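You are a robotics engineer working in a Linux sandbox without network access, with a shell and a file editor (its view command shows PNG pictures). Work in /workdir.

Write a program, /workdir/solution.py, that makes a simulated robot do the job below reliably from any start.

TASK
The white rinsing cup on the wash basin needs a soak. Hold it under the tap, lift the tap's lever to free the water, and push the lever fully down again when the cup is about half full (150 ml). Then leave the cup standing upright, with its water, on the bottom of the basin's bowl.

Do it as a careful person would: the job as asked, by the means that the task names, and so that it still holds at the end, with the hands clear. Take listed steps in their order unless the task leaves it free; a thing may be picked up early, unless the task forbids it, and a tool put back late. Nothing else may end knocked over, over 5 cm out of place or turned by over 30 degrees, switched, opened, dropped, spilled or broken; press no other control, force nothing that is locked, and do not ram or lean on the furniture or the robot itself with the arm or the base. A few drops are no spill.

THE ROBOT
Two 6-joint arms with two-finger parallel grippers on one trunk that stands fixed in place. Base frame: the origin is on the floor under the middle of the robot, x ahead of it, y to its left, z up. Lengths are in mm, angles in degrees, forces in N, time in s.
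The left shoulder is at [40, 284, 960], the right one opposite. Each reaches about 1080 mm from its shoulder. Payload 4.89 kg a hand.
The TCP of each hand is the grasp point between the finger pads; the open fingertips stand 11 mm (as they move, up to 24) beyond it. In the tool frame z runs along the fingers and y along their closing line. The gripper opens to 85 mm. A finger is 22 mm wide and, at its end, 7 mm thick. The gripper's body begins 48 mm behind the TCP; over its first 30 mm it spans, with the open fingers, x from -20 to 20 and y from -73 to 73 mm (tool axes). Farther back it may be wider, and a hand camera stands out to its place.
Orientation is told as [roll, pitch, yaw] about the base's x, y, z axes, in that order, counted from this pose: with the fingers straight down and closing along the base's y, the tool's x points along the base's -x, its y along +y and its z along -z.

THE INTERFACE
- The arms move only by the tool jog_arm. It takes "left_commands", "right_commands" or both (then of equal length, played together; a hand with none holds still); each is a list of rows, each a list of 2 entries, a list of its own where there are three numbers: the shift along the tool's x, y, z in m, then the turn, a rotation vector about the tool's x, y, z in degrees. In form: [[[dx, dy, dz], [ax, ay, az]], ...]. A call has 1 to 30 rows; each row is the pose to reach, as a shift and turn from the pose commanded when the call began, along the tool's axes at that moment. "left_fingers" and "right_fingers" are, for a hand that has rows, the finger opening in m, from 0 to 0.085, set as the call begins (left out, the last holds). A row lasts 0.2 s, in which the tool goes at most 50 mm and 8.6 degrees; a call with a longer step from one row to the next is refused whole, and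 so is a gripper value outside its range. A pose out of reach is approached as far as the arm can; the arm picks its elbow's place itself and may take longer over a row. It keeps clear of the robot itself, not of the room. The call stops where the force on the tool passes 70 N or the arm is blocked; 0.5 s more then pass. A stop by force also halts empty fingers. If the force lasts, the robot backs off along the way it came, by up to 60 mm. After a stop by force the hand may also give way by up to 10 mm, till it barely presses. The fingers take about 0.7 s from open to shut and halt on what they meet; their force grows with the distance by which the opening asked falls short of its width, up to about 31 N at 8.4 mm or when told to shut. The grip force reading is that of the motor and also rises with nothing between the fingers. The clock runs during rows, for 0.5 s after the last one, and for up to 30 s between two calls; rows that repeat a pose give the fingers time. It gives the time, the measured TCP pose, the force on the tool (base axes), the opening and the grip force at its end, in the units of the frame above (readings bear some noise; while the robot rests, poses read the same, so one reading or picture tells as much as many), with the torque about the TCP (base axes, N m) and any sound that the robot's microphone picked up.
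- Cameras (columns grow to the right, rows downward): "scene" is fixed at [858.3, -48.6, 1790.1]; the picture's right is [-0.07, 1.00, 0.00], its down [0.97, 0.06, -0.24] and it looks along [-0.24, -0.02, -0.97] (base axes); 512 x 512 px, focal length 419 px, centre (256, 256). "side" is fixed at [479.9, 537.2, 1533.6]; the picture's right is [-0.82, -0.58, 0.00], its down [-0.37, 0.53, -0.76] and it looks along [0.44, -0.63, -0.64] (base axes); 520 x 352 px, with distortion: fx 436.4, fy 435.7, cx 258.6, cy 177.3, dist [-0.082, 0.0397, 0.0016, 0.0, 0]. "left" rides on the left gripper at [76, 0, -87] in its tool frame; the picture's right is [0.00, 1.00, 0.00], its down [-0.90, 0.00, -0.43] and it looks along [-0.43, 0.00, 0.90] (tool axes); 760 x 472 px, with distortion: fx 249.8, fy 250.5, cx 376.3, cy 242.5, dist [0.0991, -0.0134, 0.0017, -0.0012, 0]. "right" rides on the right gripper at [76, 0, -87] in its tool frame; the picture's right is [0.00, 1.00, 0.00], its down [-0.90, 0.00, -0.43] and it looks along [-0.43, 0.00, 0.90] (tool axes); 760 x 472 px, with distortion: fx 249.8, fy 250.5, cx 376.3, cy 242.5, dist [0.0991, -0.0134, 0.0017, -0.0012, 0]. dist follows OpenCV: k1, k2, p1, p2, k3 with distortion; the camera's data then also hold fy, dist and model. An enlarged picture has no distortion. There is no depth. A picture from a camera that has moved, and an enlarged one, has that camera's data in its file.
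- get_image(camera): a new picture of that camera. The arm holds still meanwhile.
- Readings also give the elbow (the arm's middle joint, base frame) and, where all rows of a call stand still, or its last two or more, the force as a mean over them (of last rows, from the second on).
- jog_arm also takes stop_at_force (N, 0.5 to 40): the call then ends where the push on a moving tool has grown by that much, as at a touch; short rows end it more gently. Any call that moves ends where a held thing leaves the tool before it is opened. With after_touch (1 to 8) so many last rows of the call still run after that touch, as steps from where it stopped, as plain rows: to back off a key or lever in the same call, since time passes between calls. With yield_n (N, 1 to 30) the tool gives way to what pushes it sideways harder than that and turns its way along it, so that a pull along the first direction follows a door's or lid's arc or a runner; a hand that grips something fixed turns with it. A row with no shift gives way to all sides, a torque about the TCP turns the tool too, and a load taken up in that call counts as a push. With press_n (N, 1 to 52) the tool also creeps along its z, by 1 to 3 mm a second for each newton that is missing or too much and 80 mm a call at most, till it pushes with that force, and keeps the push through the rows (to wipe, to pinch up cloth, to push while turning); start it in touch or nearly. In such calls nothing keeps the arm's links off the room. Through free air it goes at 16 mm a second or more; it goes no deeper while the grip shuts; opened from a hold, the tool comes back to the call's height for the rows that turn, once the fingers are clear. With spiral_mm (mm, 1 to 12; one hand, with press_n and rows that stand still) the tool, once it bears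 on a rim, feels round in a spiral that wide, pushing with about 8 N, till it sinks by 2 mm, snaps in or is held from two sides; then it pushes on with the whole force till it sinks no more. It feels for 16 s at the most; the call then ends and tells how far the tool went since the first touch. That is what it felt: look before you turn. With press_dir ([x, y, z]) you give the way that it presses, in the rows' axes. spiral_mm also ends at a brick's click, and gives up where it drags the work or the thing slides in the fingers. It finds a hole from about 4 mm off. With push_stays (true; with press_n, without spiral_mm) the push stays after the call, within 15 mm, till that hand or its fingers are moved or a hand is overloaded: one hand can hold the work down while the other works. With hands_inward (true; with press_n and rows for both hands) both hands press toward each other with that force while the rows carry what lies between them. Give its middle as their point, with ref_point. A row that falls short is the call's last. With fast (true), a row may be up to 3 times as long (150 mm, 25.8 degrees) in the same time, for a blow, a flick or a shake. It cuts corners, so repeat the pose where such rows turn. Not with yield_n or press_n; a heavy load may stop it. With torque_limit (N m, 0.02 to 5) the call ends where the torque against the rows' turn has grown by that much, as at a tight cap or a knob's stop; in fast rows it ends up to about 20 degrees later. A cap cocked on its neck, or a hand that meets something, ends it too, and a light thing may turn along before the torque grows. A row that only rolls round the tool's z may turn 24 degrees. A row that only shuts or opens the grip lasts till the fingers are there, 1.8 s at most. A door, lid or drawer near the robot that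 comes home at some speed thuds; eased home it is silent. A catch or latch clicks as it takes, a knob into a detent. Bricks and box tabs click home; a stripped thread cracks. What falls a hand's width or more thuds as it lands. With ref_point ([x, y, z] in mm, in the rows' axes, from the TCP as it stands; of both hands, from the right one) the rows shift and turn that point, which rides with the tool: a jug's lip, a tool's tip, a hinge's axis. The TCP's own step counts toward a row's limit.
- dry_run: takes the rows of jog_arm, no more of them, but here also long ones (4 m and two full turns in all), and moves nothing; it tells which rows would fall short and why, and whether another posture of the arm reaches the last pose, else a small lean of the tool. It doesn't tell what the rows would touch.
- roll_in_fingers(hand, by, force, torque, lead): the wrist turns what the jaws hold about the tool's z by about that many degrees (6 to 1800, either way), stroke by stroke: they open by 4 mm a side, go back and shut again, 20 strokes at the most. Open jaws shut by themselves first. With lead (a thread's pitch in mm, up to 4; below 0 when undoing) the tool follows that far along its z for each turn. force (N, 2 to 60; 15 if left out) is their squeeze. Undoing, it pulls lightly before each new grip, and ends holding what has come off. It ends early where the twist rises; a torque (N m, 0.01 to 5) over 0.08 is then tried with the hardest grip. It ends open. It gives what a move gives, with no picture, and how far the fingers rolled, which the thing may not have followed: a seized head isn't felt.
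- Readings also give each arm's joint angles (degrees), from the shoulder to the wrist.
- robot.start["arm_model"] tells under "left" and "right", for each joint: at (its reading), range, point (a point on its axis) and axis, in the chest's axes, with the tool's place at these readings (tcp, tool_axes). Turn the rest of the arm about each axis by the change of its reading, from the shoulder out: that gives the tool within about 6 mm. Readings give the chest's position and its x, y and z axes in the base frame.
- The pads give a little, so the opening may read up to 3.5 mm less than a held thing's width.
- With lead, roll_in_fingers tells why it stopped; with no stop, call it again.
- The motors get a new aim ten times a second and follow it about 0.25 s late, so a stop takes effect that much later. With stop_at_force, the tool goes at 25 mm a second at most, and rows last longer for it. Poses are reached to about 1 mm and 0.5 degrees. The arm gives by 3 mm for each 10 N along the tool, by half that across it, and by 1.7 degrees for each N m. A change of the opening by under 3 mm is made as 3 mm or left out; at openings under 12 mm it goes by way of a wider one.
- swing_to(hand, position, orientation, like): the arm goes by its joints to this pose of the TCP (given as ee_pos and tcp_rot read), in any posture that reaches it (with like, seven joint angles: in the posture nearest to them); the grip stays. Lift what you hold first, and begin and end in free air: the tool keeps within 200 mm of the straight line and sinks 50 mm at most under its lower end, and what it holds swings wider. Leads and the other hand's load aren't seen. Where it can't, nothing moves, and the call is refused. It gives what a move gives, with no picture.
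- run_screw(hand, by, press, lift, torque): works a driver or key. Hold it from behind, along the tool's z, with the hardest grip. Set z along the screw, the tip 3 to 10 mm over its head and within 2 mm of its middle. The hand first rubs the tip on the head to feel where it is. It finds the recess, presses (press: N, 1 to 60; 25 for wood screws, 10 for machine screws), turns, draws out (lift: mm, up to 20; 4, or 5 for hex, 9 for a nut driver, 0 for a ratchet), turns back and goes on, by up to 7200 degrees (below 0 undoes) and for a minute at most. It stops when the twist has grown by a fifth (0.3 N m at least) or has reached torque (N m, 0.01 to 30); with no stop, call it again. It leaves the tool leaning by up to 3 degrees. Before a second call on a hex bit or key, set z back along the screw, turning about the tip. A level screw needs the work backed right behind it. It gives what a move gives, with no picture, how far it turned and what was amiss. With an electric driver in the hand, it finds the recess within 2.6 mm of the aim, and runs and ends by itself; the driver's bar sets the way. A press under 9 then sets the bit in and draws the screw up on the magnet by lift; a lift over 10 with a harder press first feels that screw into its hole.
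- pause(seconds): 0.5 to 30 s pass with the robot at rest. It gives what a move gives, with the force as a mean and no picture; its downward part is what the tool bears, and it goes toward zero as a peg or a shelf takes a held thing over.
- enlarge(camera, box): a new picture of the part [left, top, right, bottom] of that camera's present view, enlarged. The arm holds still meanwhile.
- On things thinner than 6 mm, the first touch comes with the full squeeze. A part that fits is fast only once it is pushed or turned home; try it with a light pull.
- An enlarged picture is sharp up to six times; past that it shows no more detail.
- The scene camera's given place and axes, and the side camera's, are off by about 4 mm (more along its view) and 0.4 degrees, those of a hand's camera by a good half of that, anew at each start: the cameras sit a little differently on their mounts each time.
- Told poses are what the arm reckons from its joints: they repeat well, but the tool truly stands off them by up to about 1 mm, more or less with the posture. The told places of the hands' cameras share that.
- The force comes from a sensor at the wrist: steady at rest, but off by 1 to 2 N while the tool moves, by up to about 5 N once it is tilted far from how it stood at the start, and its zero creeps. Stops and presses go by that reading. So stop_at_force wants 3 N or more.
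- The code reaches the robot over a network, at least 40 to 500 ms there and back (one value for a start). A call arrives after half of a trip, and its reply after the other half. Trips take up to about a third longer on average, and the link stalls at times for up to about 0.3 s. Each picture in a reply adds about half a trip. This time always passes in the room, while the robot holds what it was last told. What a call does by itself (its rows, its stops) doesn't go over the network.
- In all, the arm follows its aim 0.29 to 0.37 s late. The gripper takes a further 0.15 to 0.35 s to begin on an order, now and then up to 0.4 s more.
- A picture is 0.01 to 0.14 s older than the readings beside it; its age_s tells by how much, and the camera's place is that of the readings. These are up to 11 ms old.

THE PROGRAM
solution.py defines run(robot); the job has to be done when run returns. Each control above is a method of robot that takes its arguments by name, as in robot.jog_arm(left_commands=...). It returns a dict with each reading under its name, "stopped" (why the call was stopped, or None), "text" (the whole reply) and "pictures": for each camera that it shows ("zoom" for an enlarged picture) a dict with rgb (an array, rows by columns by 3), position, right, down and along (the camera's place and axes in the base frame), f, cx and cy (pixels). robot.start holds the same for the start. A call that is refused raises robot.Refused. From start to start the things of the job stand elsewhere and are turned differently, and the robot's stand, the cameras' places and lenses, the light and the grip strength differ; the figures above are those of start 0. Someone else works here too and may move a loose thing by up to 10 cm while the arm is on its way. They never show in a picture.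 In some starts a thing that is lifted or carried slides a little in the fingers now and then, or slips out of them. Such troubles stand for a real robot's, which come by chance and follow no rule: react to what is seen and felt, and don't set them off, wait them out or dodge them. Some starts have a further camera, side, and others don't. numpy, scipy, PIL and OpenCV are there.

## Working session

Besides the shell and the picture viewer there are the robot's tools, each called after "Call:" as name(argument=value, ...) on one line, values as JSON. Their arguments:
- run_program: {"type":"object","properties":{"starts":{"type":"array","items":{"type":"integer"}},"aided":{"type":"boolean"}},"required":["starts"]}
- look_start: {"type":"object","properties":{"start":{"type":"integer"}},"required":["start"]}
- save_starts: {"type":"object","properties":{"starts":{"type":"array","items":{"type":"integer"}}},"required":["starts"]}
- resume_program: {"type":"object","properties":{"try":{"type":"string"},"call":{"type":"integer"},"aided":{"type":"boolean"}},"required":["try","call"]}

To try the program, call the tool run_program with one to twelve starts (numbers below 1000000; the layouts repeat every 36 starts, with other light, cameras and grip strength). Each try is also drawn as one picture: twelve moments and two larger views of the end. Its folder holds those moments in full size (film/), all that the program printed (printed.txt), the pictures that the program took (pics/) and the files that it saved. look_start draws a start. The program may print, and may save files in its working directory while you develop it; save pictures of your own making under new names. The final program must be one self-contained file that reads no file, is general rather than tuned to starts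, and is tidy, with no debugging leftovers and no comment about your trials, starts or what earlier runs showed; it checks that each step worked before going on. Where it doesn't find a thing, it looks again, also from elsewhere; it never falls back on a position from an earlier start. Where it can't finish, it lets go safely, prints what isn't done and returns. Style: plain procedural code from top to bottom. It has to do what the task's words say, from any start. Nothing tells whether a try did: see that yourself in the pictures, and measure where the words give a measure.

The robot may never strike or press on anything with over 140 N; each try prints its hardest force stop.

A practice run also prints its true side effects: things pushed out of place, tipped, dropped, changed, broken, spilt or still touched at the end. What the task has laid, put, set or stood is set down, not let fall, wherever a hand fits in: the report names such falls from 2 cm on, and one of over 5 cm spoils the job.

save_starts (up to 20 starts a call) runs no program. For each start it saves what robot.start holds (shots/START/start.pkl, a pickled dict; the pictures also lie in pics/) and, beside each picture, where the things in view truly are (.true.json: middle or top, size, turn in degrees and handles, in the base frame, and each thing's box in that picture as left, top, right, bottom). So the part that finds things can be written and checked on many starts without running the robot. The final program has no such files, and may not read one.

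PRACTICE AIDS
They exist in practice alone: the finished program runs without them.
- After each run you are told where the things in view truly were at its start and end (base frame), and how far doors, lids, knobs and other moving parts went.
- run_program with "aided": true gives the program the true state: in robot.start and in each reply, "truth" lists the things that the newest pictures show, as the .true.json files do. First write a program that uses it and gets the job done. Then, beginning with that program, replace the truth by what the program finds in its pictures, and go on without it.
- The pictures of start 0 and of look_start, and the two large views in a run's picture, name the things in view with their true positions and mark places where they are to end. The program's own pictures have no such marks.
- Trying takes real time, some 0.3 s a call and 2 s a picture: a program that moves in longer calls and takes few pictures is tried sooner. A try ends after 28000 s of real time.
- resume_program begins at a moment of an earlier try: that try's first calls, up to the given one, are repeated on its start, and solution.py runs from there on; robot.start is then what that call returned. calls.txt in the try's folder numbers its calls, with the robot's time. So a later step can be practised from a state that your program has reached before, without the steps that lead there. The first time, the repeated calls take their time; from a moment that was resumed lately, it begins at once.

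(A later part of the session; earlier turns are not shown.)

```bash
cd /workdir; echo ------; cat dev/wrap.py; echo ------; cat dev/drop.py; echo ------; cat dev/rep.py; echo -----; cat dev/c28.py; echo ----; cat dev/off.py; ls; ls runs 2>/dev/null | tail -30
```

```text
------


# ======== development logger (not part of the final program) ========
import pickle as _pk, time as _tm, traceback as _tb
np.set_printoptions(precision=2, suppress=True, linewidth=200)
_LOG, _TXT, _LAST = [], [], {}
def _say(*a): _TXT.append(' '.join(str(x) for x in a))
def _th(name): return next((t for t in _LAST.get('truth', []) if t['name'] == name), None)
def _true_frame():
    b = _LAST.get('basin')
    return np.array([b['top'][0], b['top'][1], 0.]), turn_about(UP, b['yaw'] + 90)
def _cup():
    c = _th('rinsing cup')
    if not c: return None
    o, R = _true_frame(); return ((np.array(c['centre']) - o) @ R).round(1).tolist(), c['tilt']
def _brief():
    l, k = _th('basin tap lever'), _th('basin tap heat collar')
    return f"cup {_cup()} lever {l and l['now']} collar {k and k['now']}"
class _Proxy:
    def __init__(s, r): s._r = r; s.start = r.start; s.Refused = r.Refused; s._n = 0
    def __getattr__(s, name):
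        def call(**kw):
            rep = getattr(s._r, name)(**kw); s._n += name != 'dry_run'
            if rep.get('truth'): _LAST['truth'] = rep['truth']
            if name == 'get_image':
                cam = kw['camera']; p = dict(rep['pictures'][cam]); 
                _LOG.append(dict(n=s._n, cam=cam, pic=p, step=_LAST.get('step'), r={k: v for k, v in STATE['reply'].items() if k not in ('pictures', 'text', 'arm_model')},
                                 truth=_LAST.get('truth'), frame=(STATE['origin'], STATE['turn']), off=STATE['mount'][cam] if cam in STATE['mount'] else None, hold=STATE.get('hold')))
                if 'keys' not in _LAST: _LAST['keys'] = 1; _say('image reply', list(rep), rep['text'][:300])
            elif 'time' in rep:
                hs = [h for h in HANDS if h + '_commands' in kw] or HANDS
                _say(f"#{s._n} t{rep['time']} {name[:3]}", *[f"{h[0].upper()} {to_basin(np.array(rep[h + '_ee_pos']), np.eye(3))[0].round(1).tolist()} F{rep[h + '_contact_force']} w{rep[h + '_width']}" for h in hs], _brief(), ('STOP ' + rep['stopped'][:150]) if rep['stopped'] else '')
                if 'heard' in rep['text'] or 'sound' in rep['text'] or 'microph' in rep['text']: _say('   TEXT', [l for l in rep['text'].split('\n') if 'heard' in l or 'sound' in l or 'microph' in l])
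            return rep
        return call
def _watch(name, show):
    f = globals()[name]
    def g(*a, **k):
        t = _tm.process_time(); r = f(*a, **k); _say('   ', name, show(r, a), '%.2fs' % (_tm.process_time() - t)); return r
    globals()[name] = g
def _step(name):
    if name not in globals(): return
    f = globals()[name]
    def g(*a, **k):
        old = _LAST.get('step'); _LAST['step'] = name; _say('==', name)
        try: return f(*a, **k)
        finally: _LAST['step'] = old
    globals()[name] = g
def _cupshow(r, a):
    s = f'n{len(a[0])} rim {r[0]} tilt {tilt_of(r[1]):.1f} q {r[2]:.2f}'
    if _th('rinsing cup') and r[2] > .2:
        c = _th('rinsing cup'); s += f" err {r[0] - 48 * r[1] - to_basin(np.array(c['centre']), np.eye(3))[0]} true tilt {c['tilt']}"
    return s
_watch('fit_cup', _cupshow); _watch('fit_fixture', lambda r, a: f'{a[1].__name__} {r[0]} q {r[1]:.2f}'); _watch('search_basin', lambda r, a: r)
_watch('water_in', lambda r, a: '%.0f' % r); _watch('mount_error', lambda r, a: r)
_watch('shift_basin', lambda r, a: (STATE['origin'] - _true_frame()[0], np.degrees(np.arcsin((STATE['turn'].T @ _true_frame()[1])[0, 1])).round(2)) if _LAST.get('basin') else '')
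for _n in 'locate_basin find_cup take_cup lift_cup hold_under_tap fill_cup grip_lever pour shut_tap stand_cup right_cup let_go'.split(): _step(_n)
_run = run
def run(robot):
    _LAST['truth'] = robot.start.get('truth', []); _LAST['basin'] = _th('wash basin')
    try: _run(_Proxy(robot))
    except Exception: _say(_tb.format_exc()); print('CRASH', _tb.format_exc()[-300:])
    open('debug.txt', 'w').write('\n'.join(_TXT) + '\n')
    for e in _LOG: e['pic'].pop('rgb')
    _pk.dump(_LOG, open('log.pkl', 'wb'))
------


# ======== forced drop (development only) ========
_carry = carry; _N = {'n': 0}
def carry(robot, rim, bearing, speed):
    _carry(robot, rim, bearing, speed); _N['n'] += 1
    key = int(abs(robot.start['left_ee_pos'][0] * 10 + robot.start['right_ee_pos'][1] * 10)) % 12
    if _N['n'] == 3:
        spots = [(40, 100, 928), (30, 60, 893), OVER_BOWL, UNDER_TAP, (100, 110, 930), (130, 120, 931), (25, 35, 875), (45, 8, 856), (10, 8, 830), (70, 105, 930), (35, 80, 910), UNDER_TAP]
        if key in (3, 7, 8, 11): _carry(robot, OVER_BOWL, 68, 100)
        _carry(robot, spots[key], 80 if spots[key][2] > 900 else 68, 100); _say('DROP', key, spots[key])
        set_fingers(robot, 'left', 22); rest(robot, 3); set_fingers(robot, 'left', 0)
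        go(robot, {h: lookout(h) for h in HANDS}, left_fingers=.085)
        for h in HANDS: look(robot, h)
        print('drop', key, spots[key], _th('rinsing cup'), _cup()); STATE['hold'] = None
        raise RuntimeError('test')
------
import sys,glob,re,numpy as np
for d in sorted(glob.glob('/workdir/runs/%s*'%sys.argv[1]),key=lambda d:(d.split('_start')[0],int(d.split('start')[1]))):
    try:T=open(d+'/debug.txt').read()
    except OSError:print(d,'no debug');continue
    W=re.findall(r'water_in (\d+)',T);g=re.findall(r'== grip_lever.*?\n.*?\n.*?\n.*? w([\d.]+) ',T);lw=[float(x) for x in re.findall(r'L \[[^\]]*\] F\[[^\]]*\] w([\d.]+)',T) if 3<float(x)<20]
    q=[float(x) for x in re.findall(r'fit_cup n2 .* q ([\d.]+) err',T)];last=[l for l in T.split('\n') if l.startswith('#')][-1]
    F=[float(x) for x in re.findall(r'pau L \[[^\]]*\] F\[[^,]*,[^,]*, ([^\]]*)\]',T)];lev=max(float(x) for x in re.findall(r'lever ([-\d.]+)',T+' lever 0'))
    print(d.split('/')[-1],'W',' '.join(W),'| lev',lev,g,'w',lw[:1],lw[-1:],'qmin',min(q or[0]),'dF %.1f'%(F[0]-F[-1] if F else 0),'stops',T.count('STOP'),last[last.index('cup'):][:70],open(d+'/printed.txt').read().split('water')[0].strip()[-80:])
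-----
from off import *
import os
runs=[os.path.basename(d) for d in sorted(glob.glob('/workdir/runs/016_*'))]
def search(views):
    x,y,az,tilt=[a.ravel() for a in np.meshgrid(np.arange(-48,49,8),np.arange(-56,57,8),np.radians(np.arange(0,360,12)),np.radians([8,20,73,94]))]
    axes=np.c_[np.sin(tilt)*np.cos(az),np.sin(tilt)*np.sin(az),np.cos(tilt)];rims=np.c_[x,y,np.where(tilt<1,726,718)]+48*axes
    sc=np.concatenate([sum(support(v,cup_outline(v['eye'],r,a),4).mean(1) for v in views) for r,a in zip(np.array_split(rims,10),np.array_split(axes,10))])
    fits=[]
    for _ in range(4):
        k=sc.argmax();fits.append(fit_cup(views,rims[k],axes[k],(4,4,.08)));sc[(np.linalg.norm(rims-rims[k],axis=1)<20)&(axes@axes[k]>.9)]=-9
    return sorted(fits,key=lambda f:-f[2])
if __name__=='__main__':
  ims=[];P={}
  for run in runs:
    L=load(run)[-2:];vs=[vw(e) for e in L];t=time.time();f=search(vs);rim,ax,q=f[0];c,tt=tcup(L[1]);P[run]=(rim,ax)
    print(run,'c',c.round(),tt,'err',rim-48*ax-c,'tilt %.0f az %.0f'%(tilt_of(ax),np.degrees(np.arctan2(ax[1],ax[0]))),[round(float(x[2]),2) for x in f],'%.1fs'%(time.time()-t))
    for v in vs:
        u,w=project(v,c[None,None]);ims.append(draw(v,[cup_outline(v['eye'],rim,ax)],(u[0,0]-80,max(w[0,0]-75,0),u[0,0]+80,max(w[0,0]-75,0)+150),1.4))
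  montage(ims,8,'../v/a.png');pickle.dump(P,open('../v/P16.pkl','wb'))
----
"""offline helpers for runs made with main.py+wrap.py"""
import pickle,glob,time,numpy as np,cv2,sys
from PIL import Image
from geo import montage
import main as M
from main import *
np.set_printoptions(precision=2,suppress=True,linewidth=170)
def load(run):
    d='/workdir/runs/'+run;L=pickle.load(open(d+'/log.pkl','rb'));P=sorted(p for p in glob.glob(d+'/pics/*.png') if '/000_' not in p)
    assert len(P)==len(L),(len(P),len(L))
    for e,p in zip(L,P):e['file']=p
    return L
def vw(e):
    return make_view(dict(e['pic'],rgb=np.array(Image.open(e['file']).convert('RGB'))),e['frame'],e['off'])
def th(e,name): return next((t for t in e['truth'] or [] if t['name']==name),None)
def tcup(e):
    c=th(e,'rinsing cup');return (np.array(c['centre'])-e['frame'][0])@e['frame'][1],c['tilt']
def tool(e,h='left'):
    STATE.update(reply=e['r'],origin=e['frame'][0],turn=e['frame'][1]);return tool_pose(h)
def held(e):
    p,R=tool(e);return p+R@e['hold'][0],R@e['hold'][1]
def draw(view,outlines,box=None,s=2,edges=False,gamma=.7):
    im=(255*(view['rgb']/255.)**gamma).astype(np.uint8)
    if edges: im=np.dstack([np.clip(255-255*np.linalg.norm(edge_field(view['rgb']),axis=2),0,255).astype(np.uint8)]*3)
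    if box is None: box=(0,0,im.shape[1],im.shape[0])
    x0,y0,x1,y1=[int(b) for b in box];x0=max(x0,0);y0=max(y0,0)
    im=cv2.resize(np.ascontiguousarray(im[y0:y1,x0:x1]),None,fx=s,fy=s,interpolation=cv2.INTER_CUBIC if s>1 else cv2.INTER_AREA)
    for k,o in enumerate(outlines):
        u,v=project(view,o[0].reshape(1,-1,3))
        for a,b in zip(u[0],v[0]):
            if abs(a)<3000 and abs(b)<3000: cv2.circle(im,(int(((a-x0+.5)*s-.5)*16),int(((b-y0+.5)*s-.5)*16)),20,[(255,0,0),(0,200,255),(0,255,0),(255,0,255)][k%4],-1,cv2.LINE_AA,4)
    return im
dev
pics
runs
shots
solution.py
start0
v
014_start11
014_start13
014_start14
014_start15
014_start17
014_start3
015_start17
015_start18
015_start19
015_start20
015_start21
015_start22
015_start23
015_start24
015_start25
015_start26
015_start27
015_start28
016_start0
016_start1
016_start11
016_start17
016_start2
016_start3
016_start4
016_start5
016_start6
016_start7
016_start8
016_start9
```

```bash
cd /workdir; sed -n 268,330p dev/main.py; cat dev/model.py; cd dev; cat main.py wrap.py > ../solution.py
```

```text
        return sum(support(view, outlines, blur).sum(1) for view in views)

    x, y, turn = np.mgrid[-100:1150:25, -1000:1001:25, -48:49:8].reshape(3, -1)
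    stands = np.c_[x, y, 0 * x, turn + np.degrees(np.arctan2(y, x))][abs(np.hypot(x, y) - 800) < 300]
    scores = np.concatenate([score(part, 7) for part in np.array_split(stands, 20)])
    fits = []
    for _ in range(8):
        guess = stands[np.argmax(scores)]
        scores[np.linalg.norm((stands - guess) * (1, 1, 1, 4), axis=1) < 70] = -np.inf
        fits.append(climb(score, guess, (15, 15, 3, 4), (5, 3, 2), 80))
    best, agreement = max(fits, key=lambda fit: fit[1])
    rivals = [other for stand, other in fits if np.linalg.norm(stand - best) > 70]
    return best if agreement > max([40] + rivals) * 1.3 else None


def fit_fixture(views, outline_from, spread, blurs=(3, 2, 1)):
    """How a fixed part stands off its expected place (x, y, z and yaw), and the quality of the fit."""
    outlines = [outline_from(view["eye"]) for view in views]

    def score(tries, blur):
        fit = np.mean([support(view, placed(outline, tries), blur).mean(1) for view, outline in zip(views, outlines)], 0)
        return fit - 0.002 * ((tries / spread) ** 2).sum(1)

    return climb(score, np.zeros(4), spread, blurs)


def fit_cup(views, rim, axis, spread, blurs=(4, 2, 2, 1)):
    """The middle of the cup's rim, its axis and the quality of the fit. spread: mm sideways, mm up, tilt."""
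    across = np.linalg.svd([axis])[2][1:]
    spread = np.array(spread)[[0, 0, 1, 2, 2]]

    def score(tries, blur):
        rims, axes = rim + tries[:, :3], axis + tries[:, 3:] @ across
        fit = np.mean([support(view, cup_outline(view["eye"], rims, axes), blur).mean(1) for view in views], 0)
        return fit - 0.004 * ((tries / spread) ** 2).sum(1)

    best, quality = climb(score, np.zeros(5), spread, blurs)
    return rim + best[:3], unit(axis + best[3:] @ across), quality


def align_rim(view, rim, axis):
    """The rim moved sideways to where this one view shows it, which cancels the camera's own error."""
    def score(tries, blur):
        lips = round_outline(view["eye"], rim + tries @ np.eye(2, 3), axis, LIP_RINGS)
        return support(view, lips, blur).mean(1) - 0.002 * (tries ** 2).sum(1)

    return rim + climb(score, (0, 0), (1.5, 1.5), (4, 2), 80)[0] @ np.eye(2, 3)


def search_cup(views):
    """The rim and axis of the cup where it rests on the ledge or in the bowl, or None."""
    x, y = np.mgrid[135:200:5, -215:216:5].reshape(2, -1)
    on_ledge = np.c_[x, y, 0 * x + RIM_ON_LEDGE], np.tile(UP, (len(x), 1))
    x, y, lean = np.mgrid[-40:41:5, -40:41:5, 0.1:0.31:0.1].reshape(3, -1)
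    axes = unit(UP - lean[:, None] * np.c_[x, y, 0 * x] / np.maximum(np.hypot(x, y), 12)[:, None])
    in_bowl = np.c_[x, y, RIM_ON_DRAIN - 96 + np.hypot(x, y) / 4] + 96 * axes, axes
    fits = []
    for rims, axes in (on_ledge, in_bowl):
        best = np.argmax(sum(support(view, cup_outline(view["eye"], rims, axes), 3).mean(1) for view in views))
        fits.append(fit_cup(views, rims[best], axes[best], (4, 2, 0.04)))
    rim, axis, quality = max(fits, key=lambda fit: fit[2])
    return (rim, axis) if quality > 0.28 else None

from geo import *
from scipy.spatial.transform import Rotation as Rot
from lib0 import grasp_pose,unit
AM=start(0)['arm_model'];CH=np.array([0,0,960.])
J=[0,1,3,4,5,6]
def fk(h,q,am=AM):
    m=am[h];R=np.eye(3);t=np.zeros(3);pts=[];axs=[]
    for j,a in zip(J,q):
        p=np.array(m['point'][j])+CH;ax=unit(m['axis'][j]);pts.append(R@p+t);axs.append(R@ax)
        Q=Rot.from_rotvec(ax*np.radians(a-m['at'][j])).as_matrix();t=R@(p-Q@p)+t;R=R@Q
    return R@(np.array(m['tcp'])+CH)+t,R@np.array(m['tool_axes']).T,np.array(pts),np.array(axs)
def ik(h,p,R,q=None,am=AM):
    q=np.array([10,40,70,130,90,0.]) if q is None else np.array(q,float);lim=np.array(am[h]['range'])[J]
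    for i in range(60):
        a,A,pts,axs=fk(h,q,am);e=np.r_[p-a,200*Rot.from_matrix(R@A.T).as_rotvec()]
        if np.linalg.norm(e)<.05:break
        Jm=np.r_[np.cross(axs,a-pts).T,200*axs.T];d=np.degrees(np.linalg.solve(Jm.T@Jm+30*np.eye(6),Jm.T@e))
        q=np.clip(q+d*min(1,20/abs(d).max()),lim[:,0],lim[:,1])
    return q,np.linalg.norm(e)
def chain(a,b,r,r2=None):
    a,b=np.array(a,float),np.array(b,float);r2=r if r2 is None else r2;n=int(np.linalg.norm(b-a)/(min(r,r2)*.7))+2;t=np.linspace(0,1,n)[:,None]
    return np.c_[a+(b-a)*t,r+(r2-r)*t]
def gripper(w):
    s=[];th=np.arcsin((w/2-5.7)/57.5);zj=-77.5+57.5*np.cos(th);a=np.radians(40)-th;dy,dz=31.5*np.cos(a)+3.76*np.sin(a),31.5*np.sin(a)-3.76*np.cos(a)
    for g in(-1,1):
        for x in(-7.5,0,7.5): s.append(chain([x,g*(w/2+3.7),zj+6],[x,g*(w/2+3.7),zj+41],3.8))
        for x in(-13,0,13): s.append(chain([x,g*(w/2+7.5),zj],[x,g*13.2,-77.5],6.5))
        for x in(-7,7):
            s.append(chain([x,g*(w/2+7.5),zj+3],[x,g*(w/2+25.5),zj-6.5],7));s.append(chain([x,g*(w/2+25.5),zj-6.5],[x,g*(30.6+dy),-83.5+dz],7));s.append(chain([x,g*30.6,-83.5],[x,g*(30.6+dy),-83.5+dz],7))
    s+= [chain([0,-22,-72],[0,22,-72],20),chain([0,0,-112],[0,0,-150],39),chain([30,0,-120],[80,0,-100],8),[[82,0,-99,27]]]
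    return np.vstack(s)
def place(s,p,R): return np.c_[s[:,:3]@R.T+p,s[:,3]]
def arm(h,q,am=AM):
    p,R,P,A=fk(h,q,am);z=R[:,2];lat=unit(P[4]-P[3]);w2=unit(P[5]-P[4])
    return np.vstack([chain(p-150*z,P[5]-20*z,40),chain(P[4]-20*w2,P[4]+60*w2,40),chain(P[3]-20*lat,P[4],42),chain(P[2],P[3],45,40),chain(P[2],P[2]+130*lat,58),chain(P[1],P[2]+130*lat,55)])
def gap(a,b): return (np.linalg.norm(a[:,None,:3]-b[None,:,:3],axis=2)-a[:,None,3]-b[None,:,3]).min()
TAP=np.vstack([chain([183.5,4,830],[183.5,4,903],22.5),chain([165,4,856],[125,4,880],14,12),chain([125,4,880],[94,4,890],12),chain([92.3,3.5,878],[92.3,3.5,885],8.5)])
LEVER=np.vstack([chain([179,15,919],[172.5,33,928],7,5.5),chain([172.5,33,928],[163.5,59,935.2],5.5)])
BOTTLE=chain([181,-167,850],[181,-167,1030],42,35)
def cupshape(c):
    s=[]
    for a in np.radians(np.arange(0,360,10)):
        e=np.array([np.cos(a),np.sin(a),0]);s.append(chain(c+41*e-[0,0,3],c+41*e-[0,0,7],3));s.append(chain(c+36*e-[0,0,12],c+30*e-[0,0,93],3))
    return np.vstack(s)
def Rz(a): return Rot.from_euler('z',a,degrees=True).as_matrix()
ROD=unit([-10,29,8.]);HINGE=unit([.94,.33,0]);PIV=np.array([183,4,905.])
def lever_pose(spin,skew,back=10,reach=13):
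    g=np.array([162.5,62,936])-back*ROD
    up=unit(np.cross(HINGE,ROD));z=np.cos(np.radians(spin))*HINGE-np.sin(np.radians(spin))*up;n=np.cross(ROD,z)
    z=np.cos(np.radians(skew))*z+np.sin(np.radians(skew))*ROD
    return g-reach*z,np.c_[np.cross(n,z),n,z]
if __name__=='__main__':
    print(ik('left',np.array([990.1,153.8,924.4]),grasp_pose([0,0,0],90,35,5)[1]))
    GR=gripper(11);GO=gripper(30);GL=gripper(9);c=np.array([72,10,858.])
    print('cup-tap',gap(cupshape(c),TAP))
    for spin in(30,40,50):
      for skew in(0,15,30):
        p,R=lever_pose(spin,skew);g=place(GO,p,R)
        out=[f'spin {spin} skew {skew} x{R[:,0].round(1)} tap {gap(g,TAP):.0f} bottle {gap(g,BOTTLE):.0f} wall {237-(g[:,0]+g[:,3]).max():.0f}']
        for O in([805,3,0],[805,-147,0],[755,-197,0]):
            O=np.array(O,float);q,e=ik('right',p+O,R,[0,40,70,130,90,-80]);A=arm('right',q);A[:,:3]-=O;out.append(f'el {q[2]:.0f} j5 {q[4]:.0f} j6 {q[5]:.0f} e{e:.0f} ymin {(A[:,1]-A[:,3]).min():.0f}')
            if O[1]==-147: AR=np.vstack([g,A]);OO=O
        for phi in(75,60,45,30):
            pl,Rl=grasp_pose(c,phi,33,16);q,e=ik('left',pl+OO,Rl);A=arm('left',q);A[:,:3]-=OO;gl=place(GL,pl,Rl)
            out.append(f'{phi}:{gap(np.vstack([gl,A]),AR):.0f}')
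        print(' | '.join(out))
    for tau in(25,33,40):
      for phi in(90,75,60,45,30):
        pl,Rl=grasp_pose(c,phi,tau,16);gl=place(GL,pl,Rl);out=[]
        for O in([805,3,0],[805,-147,0],[755,-197,0]):
            O=np.array(O,float);q,e=ik('left',pl+O,Rl);A=arm('left',q);A[:,:3]-=O;out.append(f'el {q[2]:.0f} e{e:.0f} ymax {(A[:,1]+A[:,3]).max():.0f}')
        print(tau,phi,f'tap {gap(gl,TAP):.0f} lever {gap(gl,LEVER):.0f} stream {gap(gl,chain([92,3.5,872],[92,3.5,770],2)):.0f}',out)
```

Call:
run_program(starts=[108,109,110,111,112,113,114,115,116,117,118,119], aided=true)

```text
start 108: the program ran to its end; ended at 87 s after 78 calls; force stops 0; side effects: none; picture: runs/017_start108/film.png
truly, at the start (base frame, mm): rinsing cup middle [986.0, 34.0, 868.0], turned 20.0 degrees; wash basin top [805.0, -47.0, 677.0], turned -90.0 degrees; foot spray can cap middle [483.0, -327.0, 745.0], turned -70.0 degrees; hair oil spray spray button middle [437.0, -299.0, 759.0], slid to -0.0 (shut 0.0, open 5.0); body spray can cap middle [410.0, -334.0, 713.0], turned 105.0 degrees; face wash bottle pump middle [980.0, -217.0, 1048.0], slid to -0.0 (shut 0.0, open 14.0); face mist bottle spray button middle [545.0, -462.0, 724.0], slid to -0.0 (shut 0.0, open 5.0); talc spray can cap middle [461.0, -409.0, 696.0], turned -90.0 degrees; toothbrush middle [545.0, -352.0, 664.0], turned 165.0 degrees; toothbrush middle [565.0, -376.0, 664.0], turned 94.0 degrees; toothbrush middle [514.0, -364.0, 664.0], turned -123.0 degrees; toothbrush middle [548.0, -404.0, 664.0], turned 22.0 degrees; toothbrush middle [516.0, -396.0, 664.0], turned -50.0 degrees; sheen spray can cap middle [300.0, -329.0, 735.0], turned 155.0 degrees
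truly, at the end (base frame, mm): rinsing cup middle [805.0, -48.0, 724.0], turned -12.0 degrees; wash basin top [805.0, -47.0, 677.0], turned -90.0 degrees; basin tap lever middle [984.0, -34.0, 914.0], turned to -0.0 degrees (shut 0.0, open 26.0); basin tap heat collar middle [988.0, -43.0, 889.0], turned to -3.0 degrees (shut -45.0, open 45.0); face wash bottle middle [986.0, -214.0, 920.0], turned -58.0 degrees
truly, parts that move: hair oil spray spray button slides from 0 (shut) to 5 (open) mm: -0 at the start, -0 to -0 on the way, -0 at the end; face wash bottle pump slides from 0 (shut) to 14 (open) mm: -0 at the start, -0 to -0 on the way, -0 at the end; face mist bottle spray button slides from 0 (shut) to 5 (open) mm: -0 at the start, -0 to -0 on the way, -0 at the end; basin tap lever turns from 0 (shut) to 26 (open) degrees: -0 at the start, -0 to 4.7 on the way, -0 at the end; basin tap heat collar turns from -45 (shut) to 45 (open) degrees: 0 at the start, -3 to 0 on the way, -3 at the end
Done: the tap is shut and the cup stands in the bowl with about 155 ml.

start 109: the program ran to its end; ended at 79 s after 72 calls; force stops 0; side effects: none; picture: runs/017_start109/film.png
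truly, at the start (base frame, mm): rinsing cup middle [993.0, 129.0, 868.0], turned -101.0 degrees; wash basin top [805.0, 3.0, 677.0], turned -90.0 degrees; hair oil spray spray button middle [438.0, -249.0, 759.0], slid to -0.0 (shut 0.0, open 5.0); foot spray can cap middle [483.0, -277.0, 745.0], turned -70.0 degrees
truly, at the end (base frame, mm): rinsing cup middle [805.0, 3.0, 724.0], turned -130.0 degrees; wash basin top [805.0, 3.0, 677.0], turned -90.0 degrees; basin tap lever middle [984.0, 16.0, 914.0], turned to 0.0 degrees (shut 0.0, open 26.0); basin tap heat collar middle [988.0, 7.0, 889.0], turned to -2.4 degrees (shut -45.0, open 45.0); face wash bottle middle [986.0, -164.0, 920.0], turned -58.0 degrees; face wash bottle pump middle [980.0, -167.0, 1048.0], slid to -0.0 (shut 0.0, open 14.0)
truly, parts that move: hair oil spray spray button slides from 0 (shut) to 5 (open) mm: -0 at the start, -0 to -0 on the way, -0 at the end; basin tap lever turns from 0 (shut) to 26 (open) degrees: -0 at the start, -0 to 5.5 on the way, 0 at the end; basin tap heat collar turns from -45 (shut) to 45 (open) degrees: 0 at the start, -2.4 to 0 on the way, -2.4 at the end; face wash bottle pump slides from 0 (shut) to 14 (open) mm: -0 at the start, -0 to -0 on the way, -0 at the end; basin stop valve turns from 0 (shut) to 90 (open) degrees: 90 at the start, 90 to 90 on the way, 90 at the end
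Done: the tap is shut and the cup stands in the bowl with about 140 ml.

start 110: the program ran to its end; ended at 84 s after 75 calls; force stops 0; side effects: none; picture: runs/017_start110/film.png
truly, at the start (base frame, mm): rinsing cup middle [979.0, 147.0, 867.0], turned 30.0 degrees; wash basin top [805.0, -47.0, 677.0], turned -90.0 degrees; foot spray can cap middle [483.0, -327.0, 745.0], turned -70.0 degrees; hair oil spray spray button middle [437.0, -299.0, 759.0], slid to -0.0 (shut 0.0, open 5.0); face wash bottle pump middle [980.0, -217.0, 1048.0], slid to -0.0 (shut 0.0, open 14.0); face wash bottle middle [986.0, -214.0, 920.0], turned -58.0 degrees; body spray can cap middle [410.0, -334.0, 713.0], turned 105.0 degrees
truly, at the end (base frame, mm): rinsing cup middle [805.0, -47.0, 724.0], turned 3.0 degrees; wash basin top [805.0, -47.0, 677.0], turned -90.0 degrees; basin tap lever middle [984.0, -34.0, 914.0], turned to 0.0 degrees (shut 0.0, open 26.0); basin tap heat collar middle [988.0, -43.0, 889.0], turned to -2.7 degrees (shut -45.0, open 45.0); face wash bottle middle [986.0, -214.0, 920.0], turned -58.0 degrees; face wash bottle pump middle [980.0, -217.0, 1048.0], slid to -0.0 (shut 0.0, open 14.0)
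truly, parts that move: hair oil spray spray button slides from 0 (shut) to 5 (open) mm: -0 at the start, -0 to -0 on the way, -0 at the end; face wash bottle pump slides from 0 (shut) to 14 (open) mm: -0 at the start, -0 to -0 on the way, -0 at the end; basin tap lever turns from 0 (shut) to 26 (open) degrees: -0 at the start, -0 to 4.8 on the way, 0 at the end; basin tap heat collar turns from -45 (shut) to 45 (open) degrees: 0 at the start, -2.7 to 0 on the way, -2.7 at the end
Done: the tap is shut and the cup stands in the bowl with about 149 ml.

start 111: the program ran to its end; ended at 104 s after 63 calls; force stops 0; side effects: none; picture: runs/017_start111/film.png
truly, at the start (base frame, mm): rinsing cup middle [984.0, -71.0, 868.0], turned -90.0 degrees; wash basin top [805.0, -147.0, 677.0], turned -90.0 degrees; hair oil spray spray button middle [437.0, -399.0, 759.0], slid to -0.0 (shut 0.0, open 5.0); foot spray can cap middle [483.0, -427.0, 745.0], turned -70.0 degrees
truly, at the end (base frame, mm): rinsing cup middle [805.0, -147.0, 724.0], turned -118.0 degrees; wash basin top [805.0, -147.0, 677.0], turned -90.0 degrees; basin tap lever middle [984.0, -134.0, 914.0], turned to 0.0 degrees (shut 0.0, open 26.0); basin tap heat collar middle [988.0, -143.0, 889.0], turned to -2.0 degrees (shut -45.0, open 45.0); face wash bottle middle [986.0, -314.0, 920.0], turned -58.0 degrees; face wash bottle pump middle [980.0, -317.0, 1048.0], slid to -0.0 (shut 0.0, open 14.0)
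truly, parts that move: hair oil spray spray button slides from 0 (shut) to 5 (open) mm: -0 at the start, -0 to -0 on the way, -0 at the end; basin tap lever turns from 0 (shut) to 26 (open) degrees: 0.6 at the start, -0 to 5.1 on the way, 0 at the end; basin tap heat collar turns from -45 (shut) to 45 (open) degrees: -0.1 at the start, -2 to -0.1 on the way, -2 at the end; face wash bottle pump slides from 0 (shut) to 14 (open) mm: -0 at the start, -0 to -0 on the way, -0 at the end
Done: the tap is shut and the cup stands in the bowl with about 147 ml.

start 112: the program ran to its end; ended at 92 s after 69 calls; force stops 0; side effects: none; picture: runs/017_start112/film.png
truly, at the start (base frame, mm): rinsing cup middle [998.0, 167.0, 868.0], turned -86.0 degrees; wash basin top [805.0, 3.0, 677.0], turned -90.0 degrees; face wash bottle pump middle [980.0, -167.0, 1048.0], slid to -0.0 (shut 0.0, open 14.0); foot spray can cap middle [483.0, -277.0, 745.0], turned -70.0 degrees; hair oil spray spray button middle [437.0, -249.0, 759.0], slid to -0.0 (shut 0.0, open 5.0); face wash bottle middle [986.0, -164.0, 920.0], turned -58.0 degrees; face mist bottle spray button middle [545.0, -412.0, 724.0], slid to -0.0 (shut 0.0, open 5.0)
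truly, at the end (base frame, mm): rinsing cup middle [805.0, 3.0, 724.0], turned -114.0 degrees; wash basin top [805.0, 3.0, 677.0], turned -90.0 degrees; basin tap lever middle [984.0, 16.0, 914.0], turned to 0.0 degrees (shut 0.0, open 26.0); basin tap heat collar middle [988.0, 7.0, 889.0], turned to -1.6 degrees (shut -45.0, open 45.0); face wash bottle middle [986.0, -164.0, 920.0], turned -58.0 degrees; face wash bottle pump middle [980.0, -167.0, 1048.0], slid to -0.0 (shut 0.0, open 14.0)
truly, parts that move: face wash bottle pump slides from 0 (shut) to 14 (open) mm: -0 at the start, -0 to -0 on the way, -0 at the end; hair oil spray spray button slides from 0 (shut) to 5 (open) mm: -0 at the start, -0 to -0 on the way, -0 at the end; face mist bottle spray button slides from 0 (shut) to 5 (open) mm: -0 at the start, -0 to -0 on the way, -0 at the end; basin tap lever turns from 0 (shut) to 26 (open) degrees: -0 at the start, -0 to 5.1 on the way, 0 at the end; basin tap heat collar turns from -45 (shut) to 45 (open) degrees: 0 at the start, -1.6 to 0 on the way, -1.6 at the end
Done: the tap is shut and the cup stands in the bowl with about 151 ml.

start 113: the program ran to its end; ended at 96 s after 66 calls; force stops 0; side effects: none; picture: runs/017_start113/film.png
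truly, at the start (base frame, mm): rinsing cup middle [958.0, 165.0, 867.0], turned 85.0 degrees; wash basin top [805.0, 3.0, 677.0], turned -90.0 degrees; hair oil spray spray button middle [438.0, -249.0, 759.0], slid to -0.0 (shut 0.0, open 5.0); foot spray can cap middle [483.0, -277.0, 745.0], turned -70.0 degrees
truly, at the end (base frame, mm): rinsing cup middle [805.0, 3.0, 724.0], turned 57.0 degrees; wash basin top [805.0, 3.0, 677.0], turned -90.0 degrees; basin tap lever middle [984.0, 16.0, 914.0], turned to 0.0 degrees (shut 0.0, open 26.0); basin tap heat collar middle [988.0, 7.0, 889.0], turned to -2.1 degrees (shut -45.0, open 45.0); face wash bottle middle [986.0, -164.0, 920.0], turned -58.0 degrees
truly, parts that move: hair oil spray spray button slides from 0 (shut) to 5 (open) mm: -0 at the start, -0 to -0 on the way, -0 at the end; basin tap lever turns from 0 (shut) to 26 (open) degrees: -0 at the start, -0 to 5.4 on the way, 0 at the end; basin tap heat collar turns from -45 (shut) to 45 (open) degrees: 0 at the start, -2.2 to 0 on the way, -2.1 at the end; face wash bottle pump slides from 0 (shut) to 14 (open) mm: -0 at the start, -0 to -0 on the way, -0 at the end
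Done: the tap is shut and the cup stands in the bowl with about 149 ml.

start 114: the program ran to its end; ended at 91 s after 66 calls; force stops 0; side effects: none; picture: runs/017_start114/film.png
truly, at the start (base frame, mm): rinsing cup middle [977.0, 73.0, 868.0], turned -74.0 degrees; wash basin top [805.0, -97.0, 677.0], turned -90.0 degrees; hair oil spray spray button middle [437.0, -349.0, 759.0], slid to -0.0 (shut 0.0, open 5.0); foot spray can cap middle [483.0, -377.0, 745.0], turned -70.0 degrees; body spray can cap middle [410.0, -384.0, 713.0], turned 105.0 degrees; sheen spray can cap middle [300.0, -379.0, 735.0], turned 155.0 degrees; toothbrush middle [545.0, -402.0, 664.0], turned 165.0 degrees; talc spray can cap middle [461.0, -459.0, 696.0], turned -90.0 degrees; toothbrush middle [514.0, -414.0, 664.0], turned -123.0 degrees; hair oil spray middle [437.0, -349.0, 656.0], turned -90.0 degrees
truly, at the end (base frame, mm): rinsing cup middle [804.0, -97.0, 724.0], turned -103.0 degrees; wash basin top [805.0, -97.0, 677.0], turned -90.0 degrees; basin tap lever middle [984.0, -84.0, 914.0], turned to -0.0 degrees (shut 0.0, open 26.0); basin tap heat collar middle [988.0, -93.0, 889.0], turned to -2.4 degrees (shut -45.0, open 45.0); face wash bottle middle [986.0, -264.0, 920.0], turned -58.0 degrees; face wash bottle pump middle [980.0, -267.0, 1048.0], slid to -0.0 (shut 0.0, open 14.0)
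truly, parts that move: hair oil spray spray button slides from 0 (shut) to 5 (open) mm: -0 at the start, -0 to -0 on the way, -0 at the end; basin tap lever turns from 0 (shut) to 26 (open) degrees: -0 at the start, -0 to 5.4 on the way, -0 at the end; basin tap heat collar turns from -45 (shut) to 45 (open) degrees: 0 at the start, -2.4 to 0 on the way, -2.4 at the end; face wash bottle pump slides from 0 (shut) to 14 (open) mm: -0 at the start, -0 to -0 on the way, -0 at the end
Done: the tap is shut and the cup stands in the bowl with about 149 ml.

start 115: the program ran to its end; ended at 80 s after 75 calls; force stops 0; side effects: none; picture: runs/017_start115/film.png
truly, at the start (base frame, mm): rinsing cup middle [999.0, 52.0, 868.0], turned -156.0 degrees; wash basin top [805.0, -47.0, 677.0], turned -90.0 degrees; face wash bottle pump middle [980.0, -217.0, 1048.0], slid to -0.0 (shut 0.0, open 14.0); face wash bottle middle [986.0, -214.0, 920.0], turned -58.0 degrees; foot spray can cap middle [483.0, -327.0, 745.0], turned -70.0 degrees; basin tap lever middle [985.0, -34.0, 914.0], turned to -0.0 degrees (shut 0.0, open 26.0); basin tap heat collar middle [988.0, -43.0, 889.0], turned to 0.0 degrees (shut -45.0, open 45.0); toothbrush middle [545.0, -352.0, 664.0], turned 165.0 degrees; face mist bottle spray button middle [545.0, -462.0, 724.0], slid to -0.0 (shut 0.0, open 5.0); toothbrush middle [565.0, -376.0, 664.0], turned 94.0 degrees
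truly, at the end (base frame, mm): rinsing cup middle [805.0, -48.0, 724.0], turned 173.0 degrees; wash basin top [805.0, -47.0, 677.0], turned -90.0 degrees; basin tap lever middle [984.0, -34.0, 914.0], turned to -0.0 degrees (shut 0.0, open 26.0); basin tap heat collar middle [988.0, -43.0, 889.0], turned to -3.0 degrees (shut -45.0, open 45.0); face wash bottle middle [986.0, -214.0, 920.0], turned -58.0 degrees; face wash bottle pump middle [980.0, -217.0, 1048.0], slid to -0.0 (shut 0.0, open 14.0)
truly, parts that move: face wash bottle pump slides from 0 (shut) to 14 (open) mm: -0 at the start, -0 to -0 on the way, -0 at the end; basin tap lever turns from 0 (shut) to 26 (open) degrees: -0 at the start, -0 to 5.5 on the way, -0 at the end; basin tap heat collar turns from -45 (shut) to 45 (open) degrees: 0 at the start, -3 to 0 on the way, -3 at the end; face mist bottle spray button slides from 0 (shut) to 5 (open) mm: -0 at the start, -0 to -0 on the way, -0 at the end
Done: the tap is shut and the cup stands in the bowl with about 151 ml.

start 116: the program ran to its end; ended at 91 s after 74 calls; force stops 0; side effects: none; picture: runs/017_start116/film.png
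truly, at the start (base frame, mm): rinsing cup middle [1000.0, 75.0, 868.0], turned 8.0 degrees; wash basin top [805.0, -47.0, 677.0], turned -90.0 degrees; foot spray can cap middle [483.0, -327.0, 745.0], turned -70.0 degrees; face wash bottle pump middle [980.0, -217.0, 1048.0], slid to -0.0 (shut 0.0, open 14.0); hair oil spray spray button middle [437.0, -299.0, 759.0], slid to -0.0 (shut 0.0, open 5.0); face mist bottle spray button middle [545.0, -462.0, 724.0], slid to -0.0 (shut 0.0, open 5.0); face wash bottle middle [986.0, -214.0, 920.0], turned -58.0 degrees; body spray can cap middle [410.0, -334.0, 713.0], turned 105.0 degrees; talc spray can cap middle [461.0, -409.0, 696.0], turned -90.0 degrees; toothbrush middle [565.0, -376.0, 664.0], turned 94.0 degrees; toothbrush middle [545.0, -352.0, 664.0], turned 165.0 degrees
truly, at the end (base frame, mm): rinsing cup middle [805.0, -45.0, 724.0], turned -23.0 degrees; wash basin top [805.0, -47.0, 677.0], turned -90.0 degrees; basin tap lever middle [984.0, -34.0, 914.0], turned to 0.0 degrees (shut 0.0, open 26.0); basin tap heat collar middle [988.0, -43.0, 889.0], turned to -2.4 degrees (shut -45.0, open 45.0); face wash bottle middle [986.0, -214.0, 920.0], turned -58.0 degrees; face wash bottle pump middle [980.0, -217.0, 1048.0], slid to -0.0 (shut 0.0, open 14.0)
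truly, parts that move: face wash bottle pump slides from 0 (shut) to 14 (open) mm: -0 at the start, -0 to -0 on the way, -0 at the end; hair oil spray spray button slides from 0 (shut) to 5 (open) mm: -0 at the start, -0 to -0 on the way, -0 at the end; face mist bottle spray button slides from 0 (shut) to 5 (open) mm: -0 at the start, -0 to -0 on the way, -0 at the end; basin tap lever turns from 0 (shut) to 26 (open) degrees: -0 at the start, -0 to 4.8 on the way, 0 at the end; basin tap heat collar turns from -45 (shut) to 45 (open) degrees: 0 at the start, -2.4 to 0 on the way, -2.4 at the end; basin stop valve turns from 0 (shut) to 90 (open) degrees: 90 at the start, 90 to 90 on the way, 90 at the end
Done: the tap is shut and the cup stands in the bowl with about 151 ml.

start 117: the program ran to its end; ended at 96 s after 63 calls; force stops 0; side effects: none; picture: runs/017_start117/film.png
truly, at the start (base frame, mm): rinsing cup middle [995.0, 77.0, 868.0], turned 96.0 degrees; wash basin top [805.0, -97.0, 677.0], turned -90.0 degrees; hair oil spray spray button middle [437.0, -349.0, 759.0], slid to -0.0 (shut 0.0, open 5.0); foot spray can cap middle [483.0, -377.0, 745.0], turned -70.0 degrees; body spray can cap middle [410.0, -384.0, 713.0], turned 105.0 degrees
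truly, at the end (base frame, mm): rinsing cup middle [805.0, -97.0, 724.0], turned 66.0 degrees; wash basin top [805.0, -97.0, 677.0], turned -90.0 degrees; basin tap lever middle [984.0, -84.0, 914.0], turned to -0.0 degrees (shut 0.0, open 26.0); basin tap heat collar middle [988.0, -93.0, 889.0], turned to -2.7 degrees (shut -45.0, open 45.0); face wash bottle middle [986.0, -264.0, 920.0], turned -58.0 degrees; face wash bottle pump middle [980.0, -267.0, 1048.0], slid to -0.0 (shut 0.0, open 14.0)
truly, parts that move: hair oil spray spray button slides from 0 (shut) to 5 (open) mm: -0 at the start, -0 to -0 on the way, -0 at the end; basin tap lever turns from 0 (shut) to 26 (open) degrees: -0 at the start, -0 to 5.1 on the way, -0 at the end; basin tap heat collar turns from -45 (shut) to 45 (open) degrees: 0 at the start, -3 to 0 on the way, -2.7 at the end; face wash bottle pump slides from 0 (shut) to 14 (open) mm: -0 at the start, -0 to -0 on the way, -0 at the end; basin stop valve turns from 0 (shut) to 90 (open) degrees: 90 at the start, 90 to 90 on the way, 90 at the end
Done: the tap is shut and the cup stands in the bowl with about 135 ml.

start 118: the program ran to its end; ended at 148 s after 83 calls; force stops 0; side effects: none; picture: runs/017_start118/film.png
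truly, at the start (base frame, mm): rinsing cup middle [992.0, 61.0, 868.0], turned -110.0 degrees; wash basin top [805.0, -47.0, 677.0], turned -90.0 degrees; hair oil spray spray button middle [438.0, -299.0, 759.0], slid to -0.0 (shut 0.0, open 5.0); foot spray can cap middle [483.0, -327.0, 745.0], turned -70.0 degrees
truly, at the end (base frame, mm): rinsing cup middle [805.0, -46.0, 724.0], turned -142.0 degrees; wash basin top [805.0, -47.0, 677.0], turned -90.0 degrees; basin tap lever middle [984.0, -34.0, 914.0], turned to 0.0 degrees (shut 0.0, open 26.0); basin tap heat collar middle [988.0, -43.0, 889.0], turned to -2.1 degrees (shut -45.0, open 45.0); face wash bottle middle [986.0, -214.0, 920.0], turned -58.0 degrees; face wash bottle pump middle [980.0, -217.0, 1048.0], slid to -0.0 (shut 0.0, open 14.0)
truly, parts that move: hair oil spray spray button slides from 0 (shut) to 5 (open) mm: -0 at the start, -0 to -0 on the way, -0 at the end; basin tap lever turns from 0 (shut) to 26 (open) degrees: -0 at the start, -0 to 4.6 on the way, 0 at the end; basin tap heat collar turns from -45 (shut) to 45 (open) degrees: 0 at the start, -2.1 to 0.5 on the way, -2.1 at the end; face wash bottle pump slides from 0 (shut) to 14 (open) mm: -0 at the start, -0 to -0 on the way, -0 at the end; basin stop valve turns from 0 (shut) to 90 (open) degrees: 90 at the start, 90 to 90 on the way, 90 at the end
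Done: the tap is shut and the cup stands in the bowl with about 183 ml.

start 119: the program ran to its end; ended at 104 s after 66 calls; force stops 0; side effects: none; picture: runs/017_start119/film.png
truly, at the start (base frame, mm): rinsing cup middle [980.0, 63.0, 868.0], turned 32.0 degrees; wash basin top [805.0, -47.0, 677.0], turned -90.0 degrees; hair oil spray spray button middle [437.0, -299.0, 759.0], slid to -0.0 (shut 0.0, open 5.0); foot spray can cap middle [483.0, -327.0, 745.0], turned -70.0 degrees; body spray can cap middle [410.0, -334.0, 713.0], turned 105.0 degrees; sheen spray can cap middle [300.0, -329.0, 735.0], turned 155.0 degrees
truly, at the end (base frame, mm): rinsing cup middle [805.0, -48.0, 724.0], turned 1.0 degrees; wash basin top [805.0, -47.0, 677.0], turned -90.0 degrees; basin tap lever middle [984.0, -34.0, 914.0], turned to 0.0 degrees (shut 0.0, open 26.0); basin tap heat collar middle [988.0, -43.0, 889.0], turned to -1.9 degrees (shut -45.0, open 45.0); face wash bottle middle [986.0, -214.0, 920.0], turned -58.0 degrees; face wash bottle pump middle [980.0, -217.0, 1048.0], slid to -0.0 (shut 0.0, open 14.0)
truly, parts that move: hair oil spray spray button slides from 0 (shut) to 5 (open) mm: -0 at the start, -0 to -0 on the way, -0 at the end; basin tap lever turns from 0 (shut) to 26 (open) degrees: -0 at the start, -0 to 4.5 on the way, 0 at the end; basin tap heat collar turns from -45 (shut) to 45 (open) degrees: 0 at the start, -1.9 to 0.3 on the way, -1.9 at the end; face wash bottle pump slides from 0 (shut) to 14 (open) mm: -0 at the start, -0 to -0 on the way, -0 at the end
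Done: the tap is shut and the cup stands in the bowl with about 142 ml.
```

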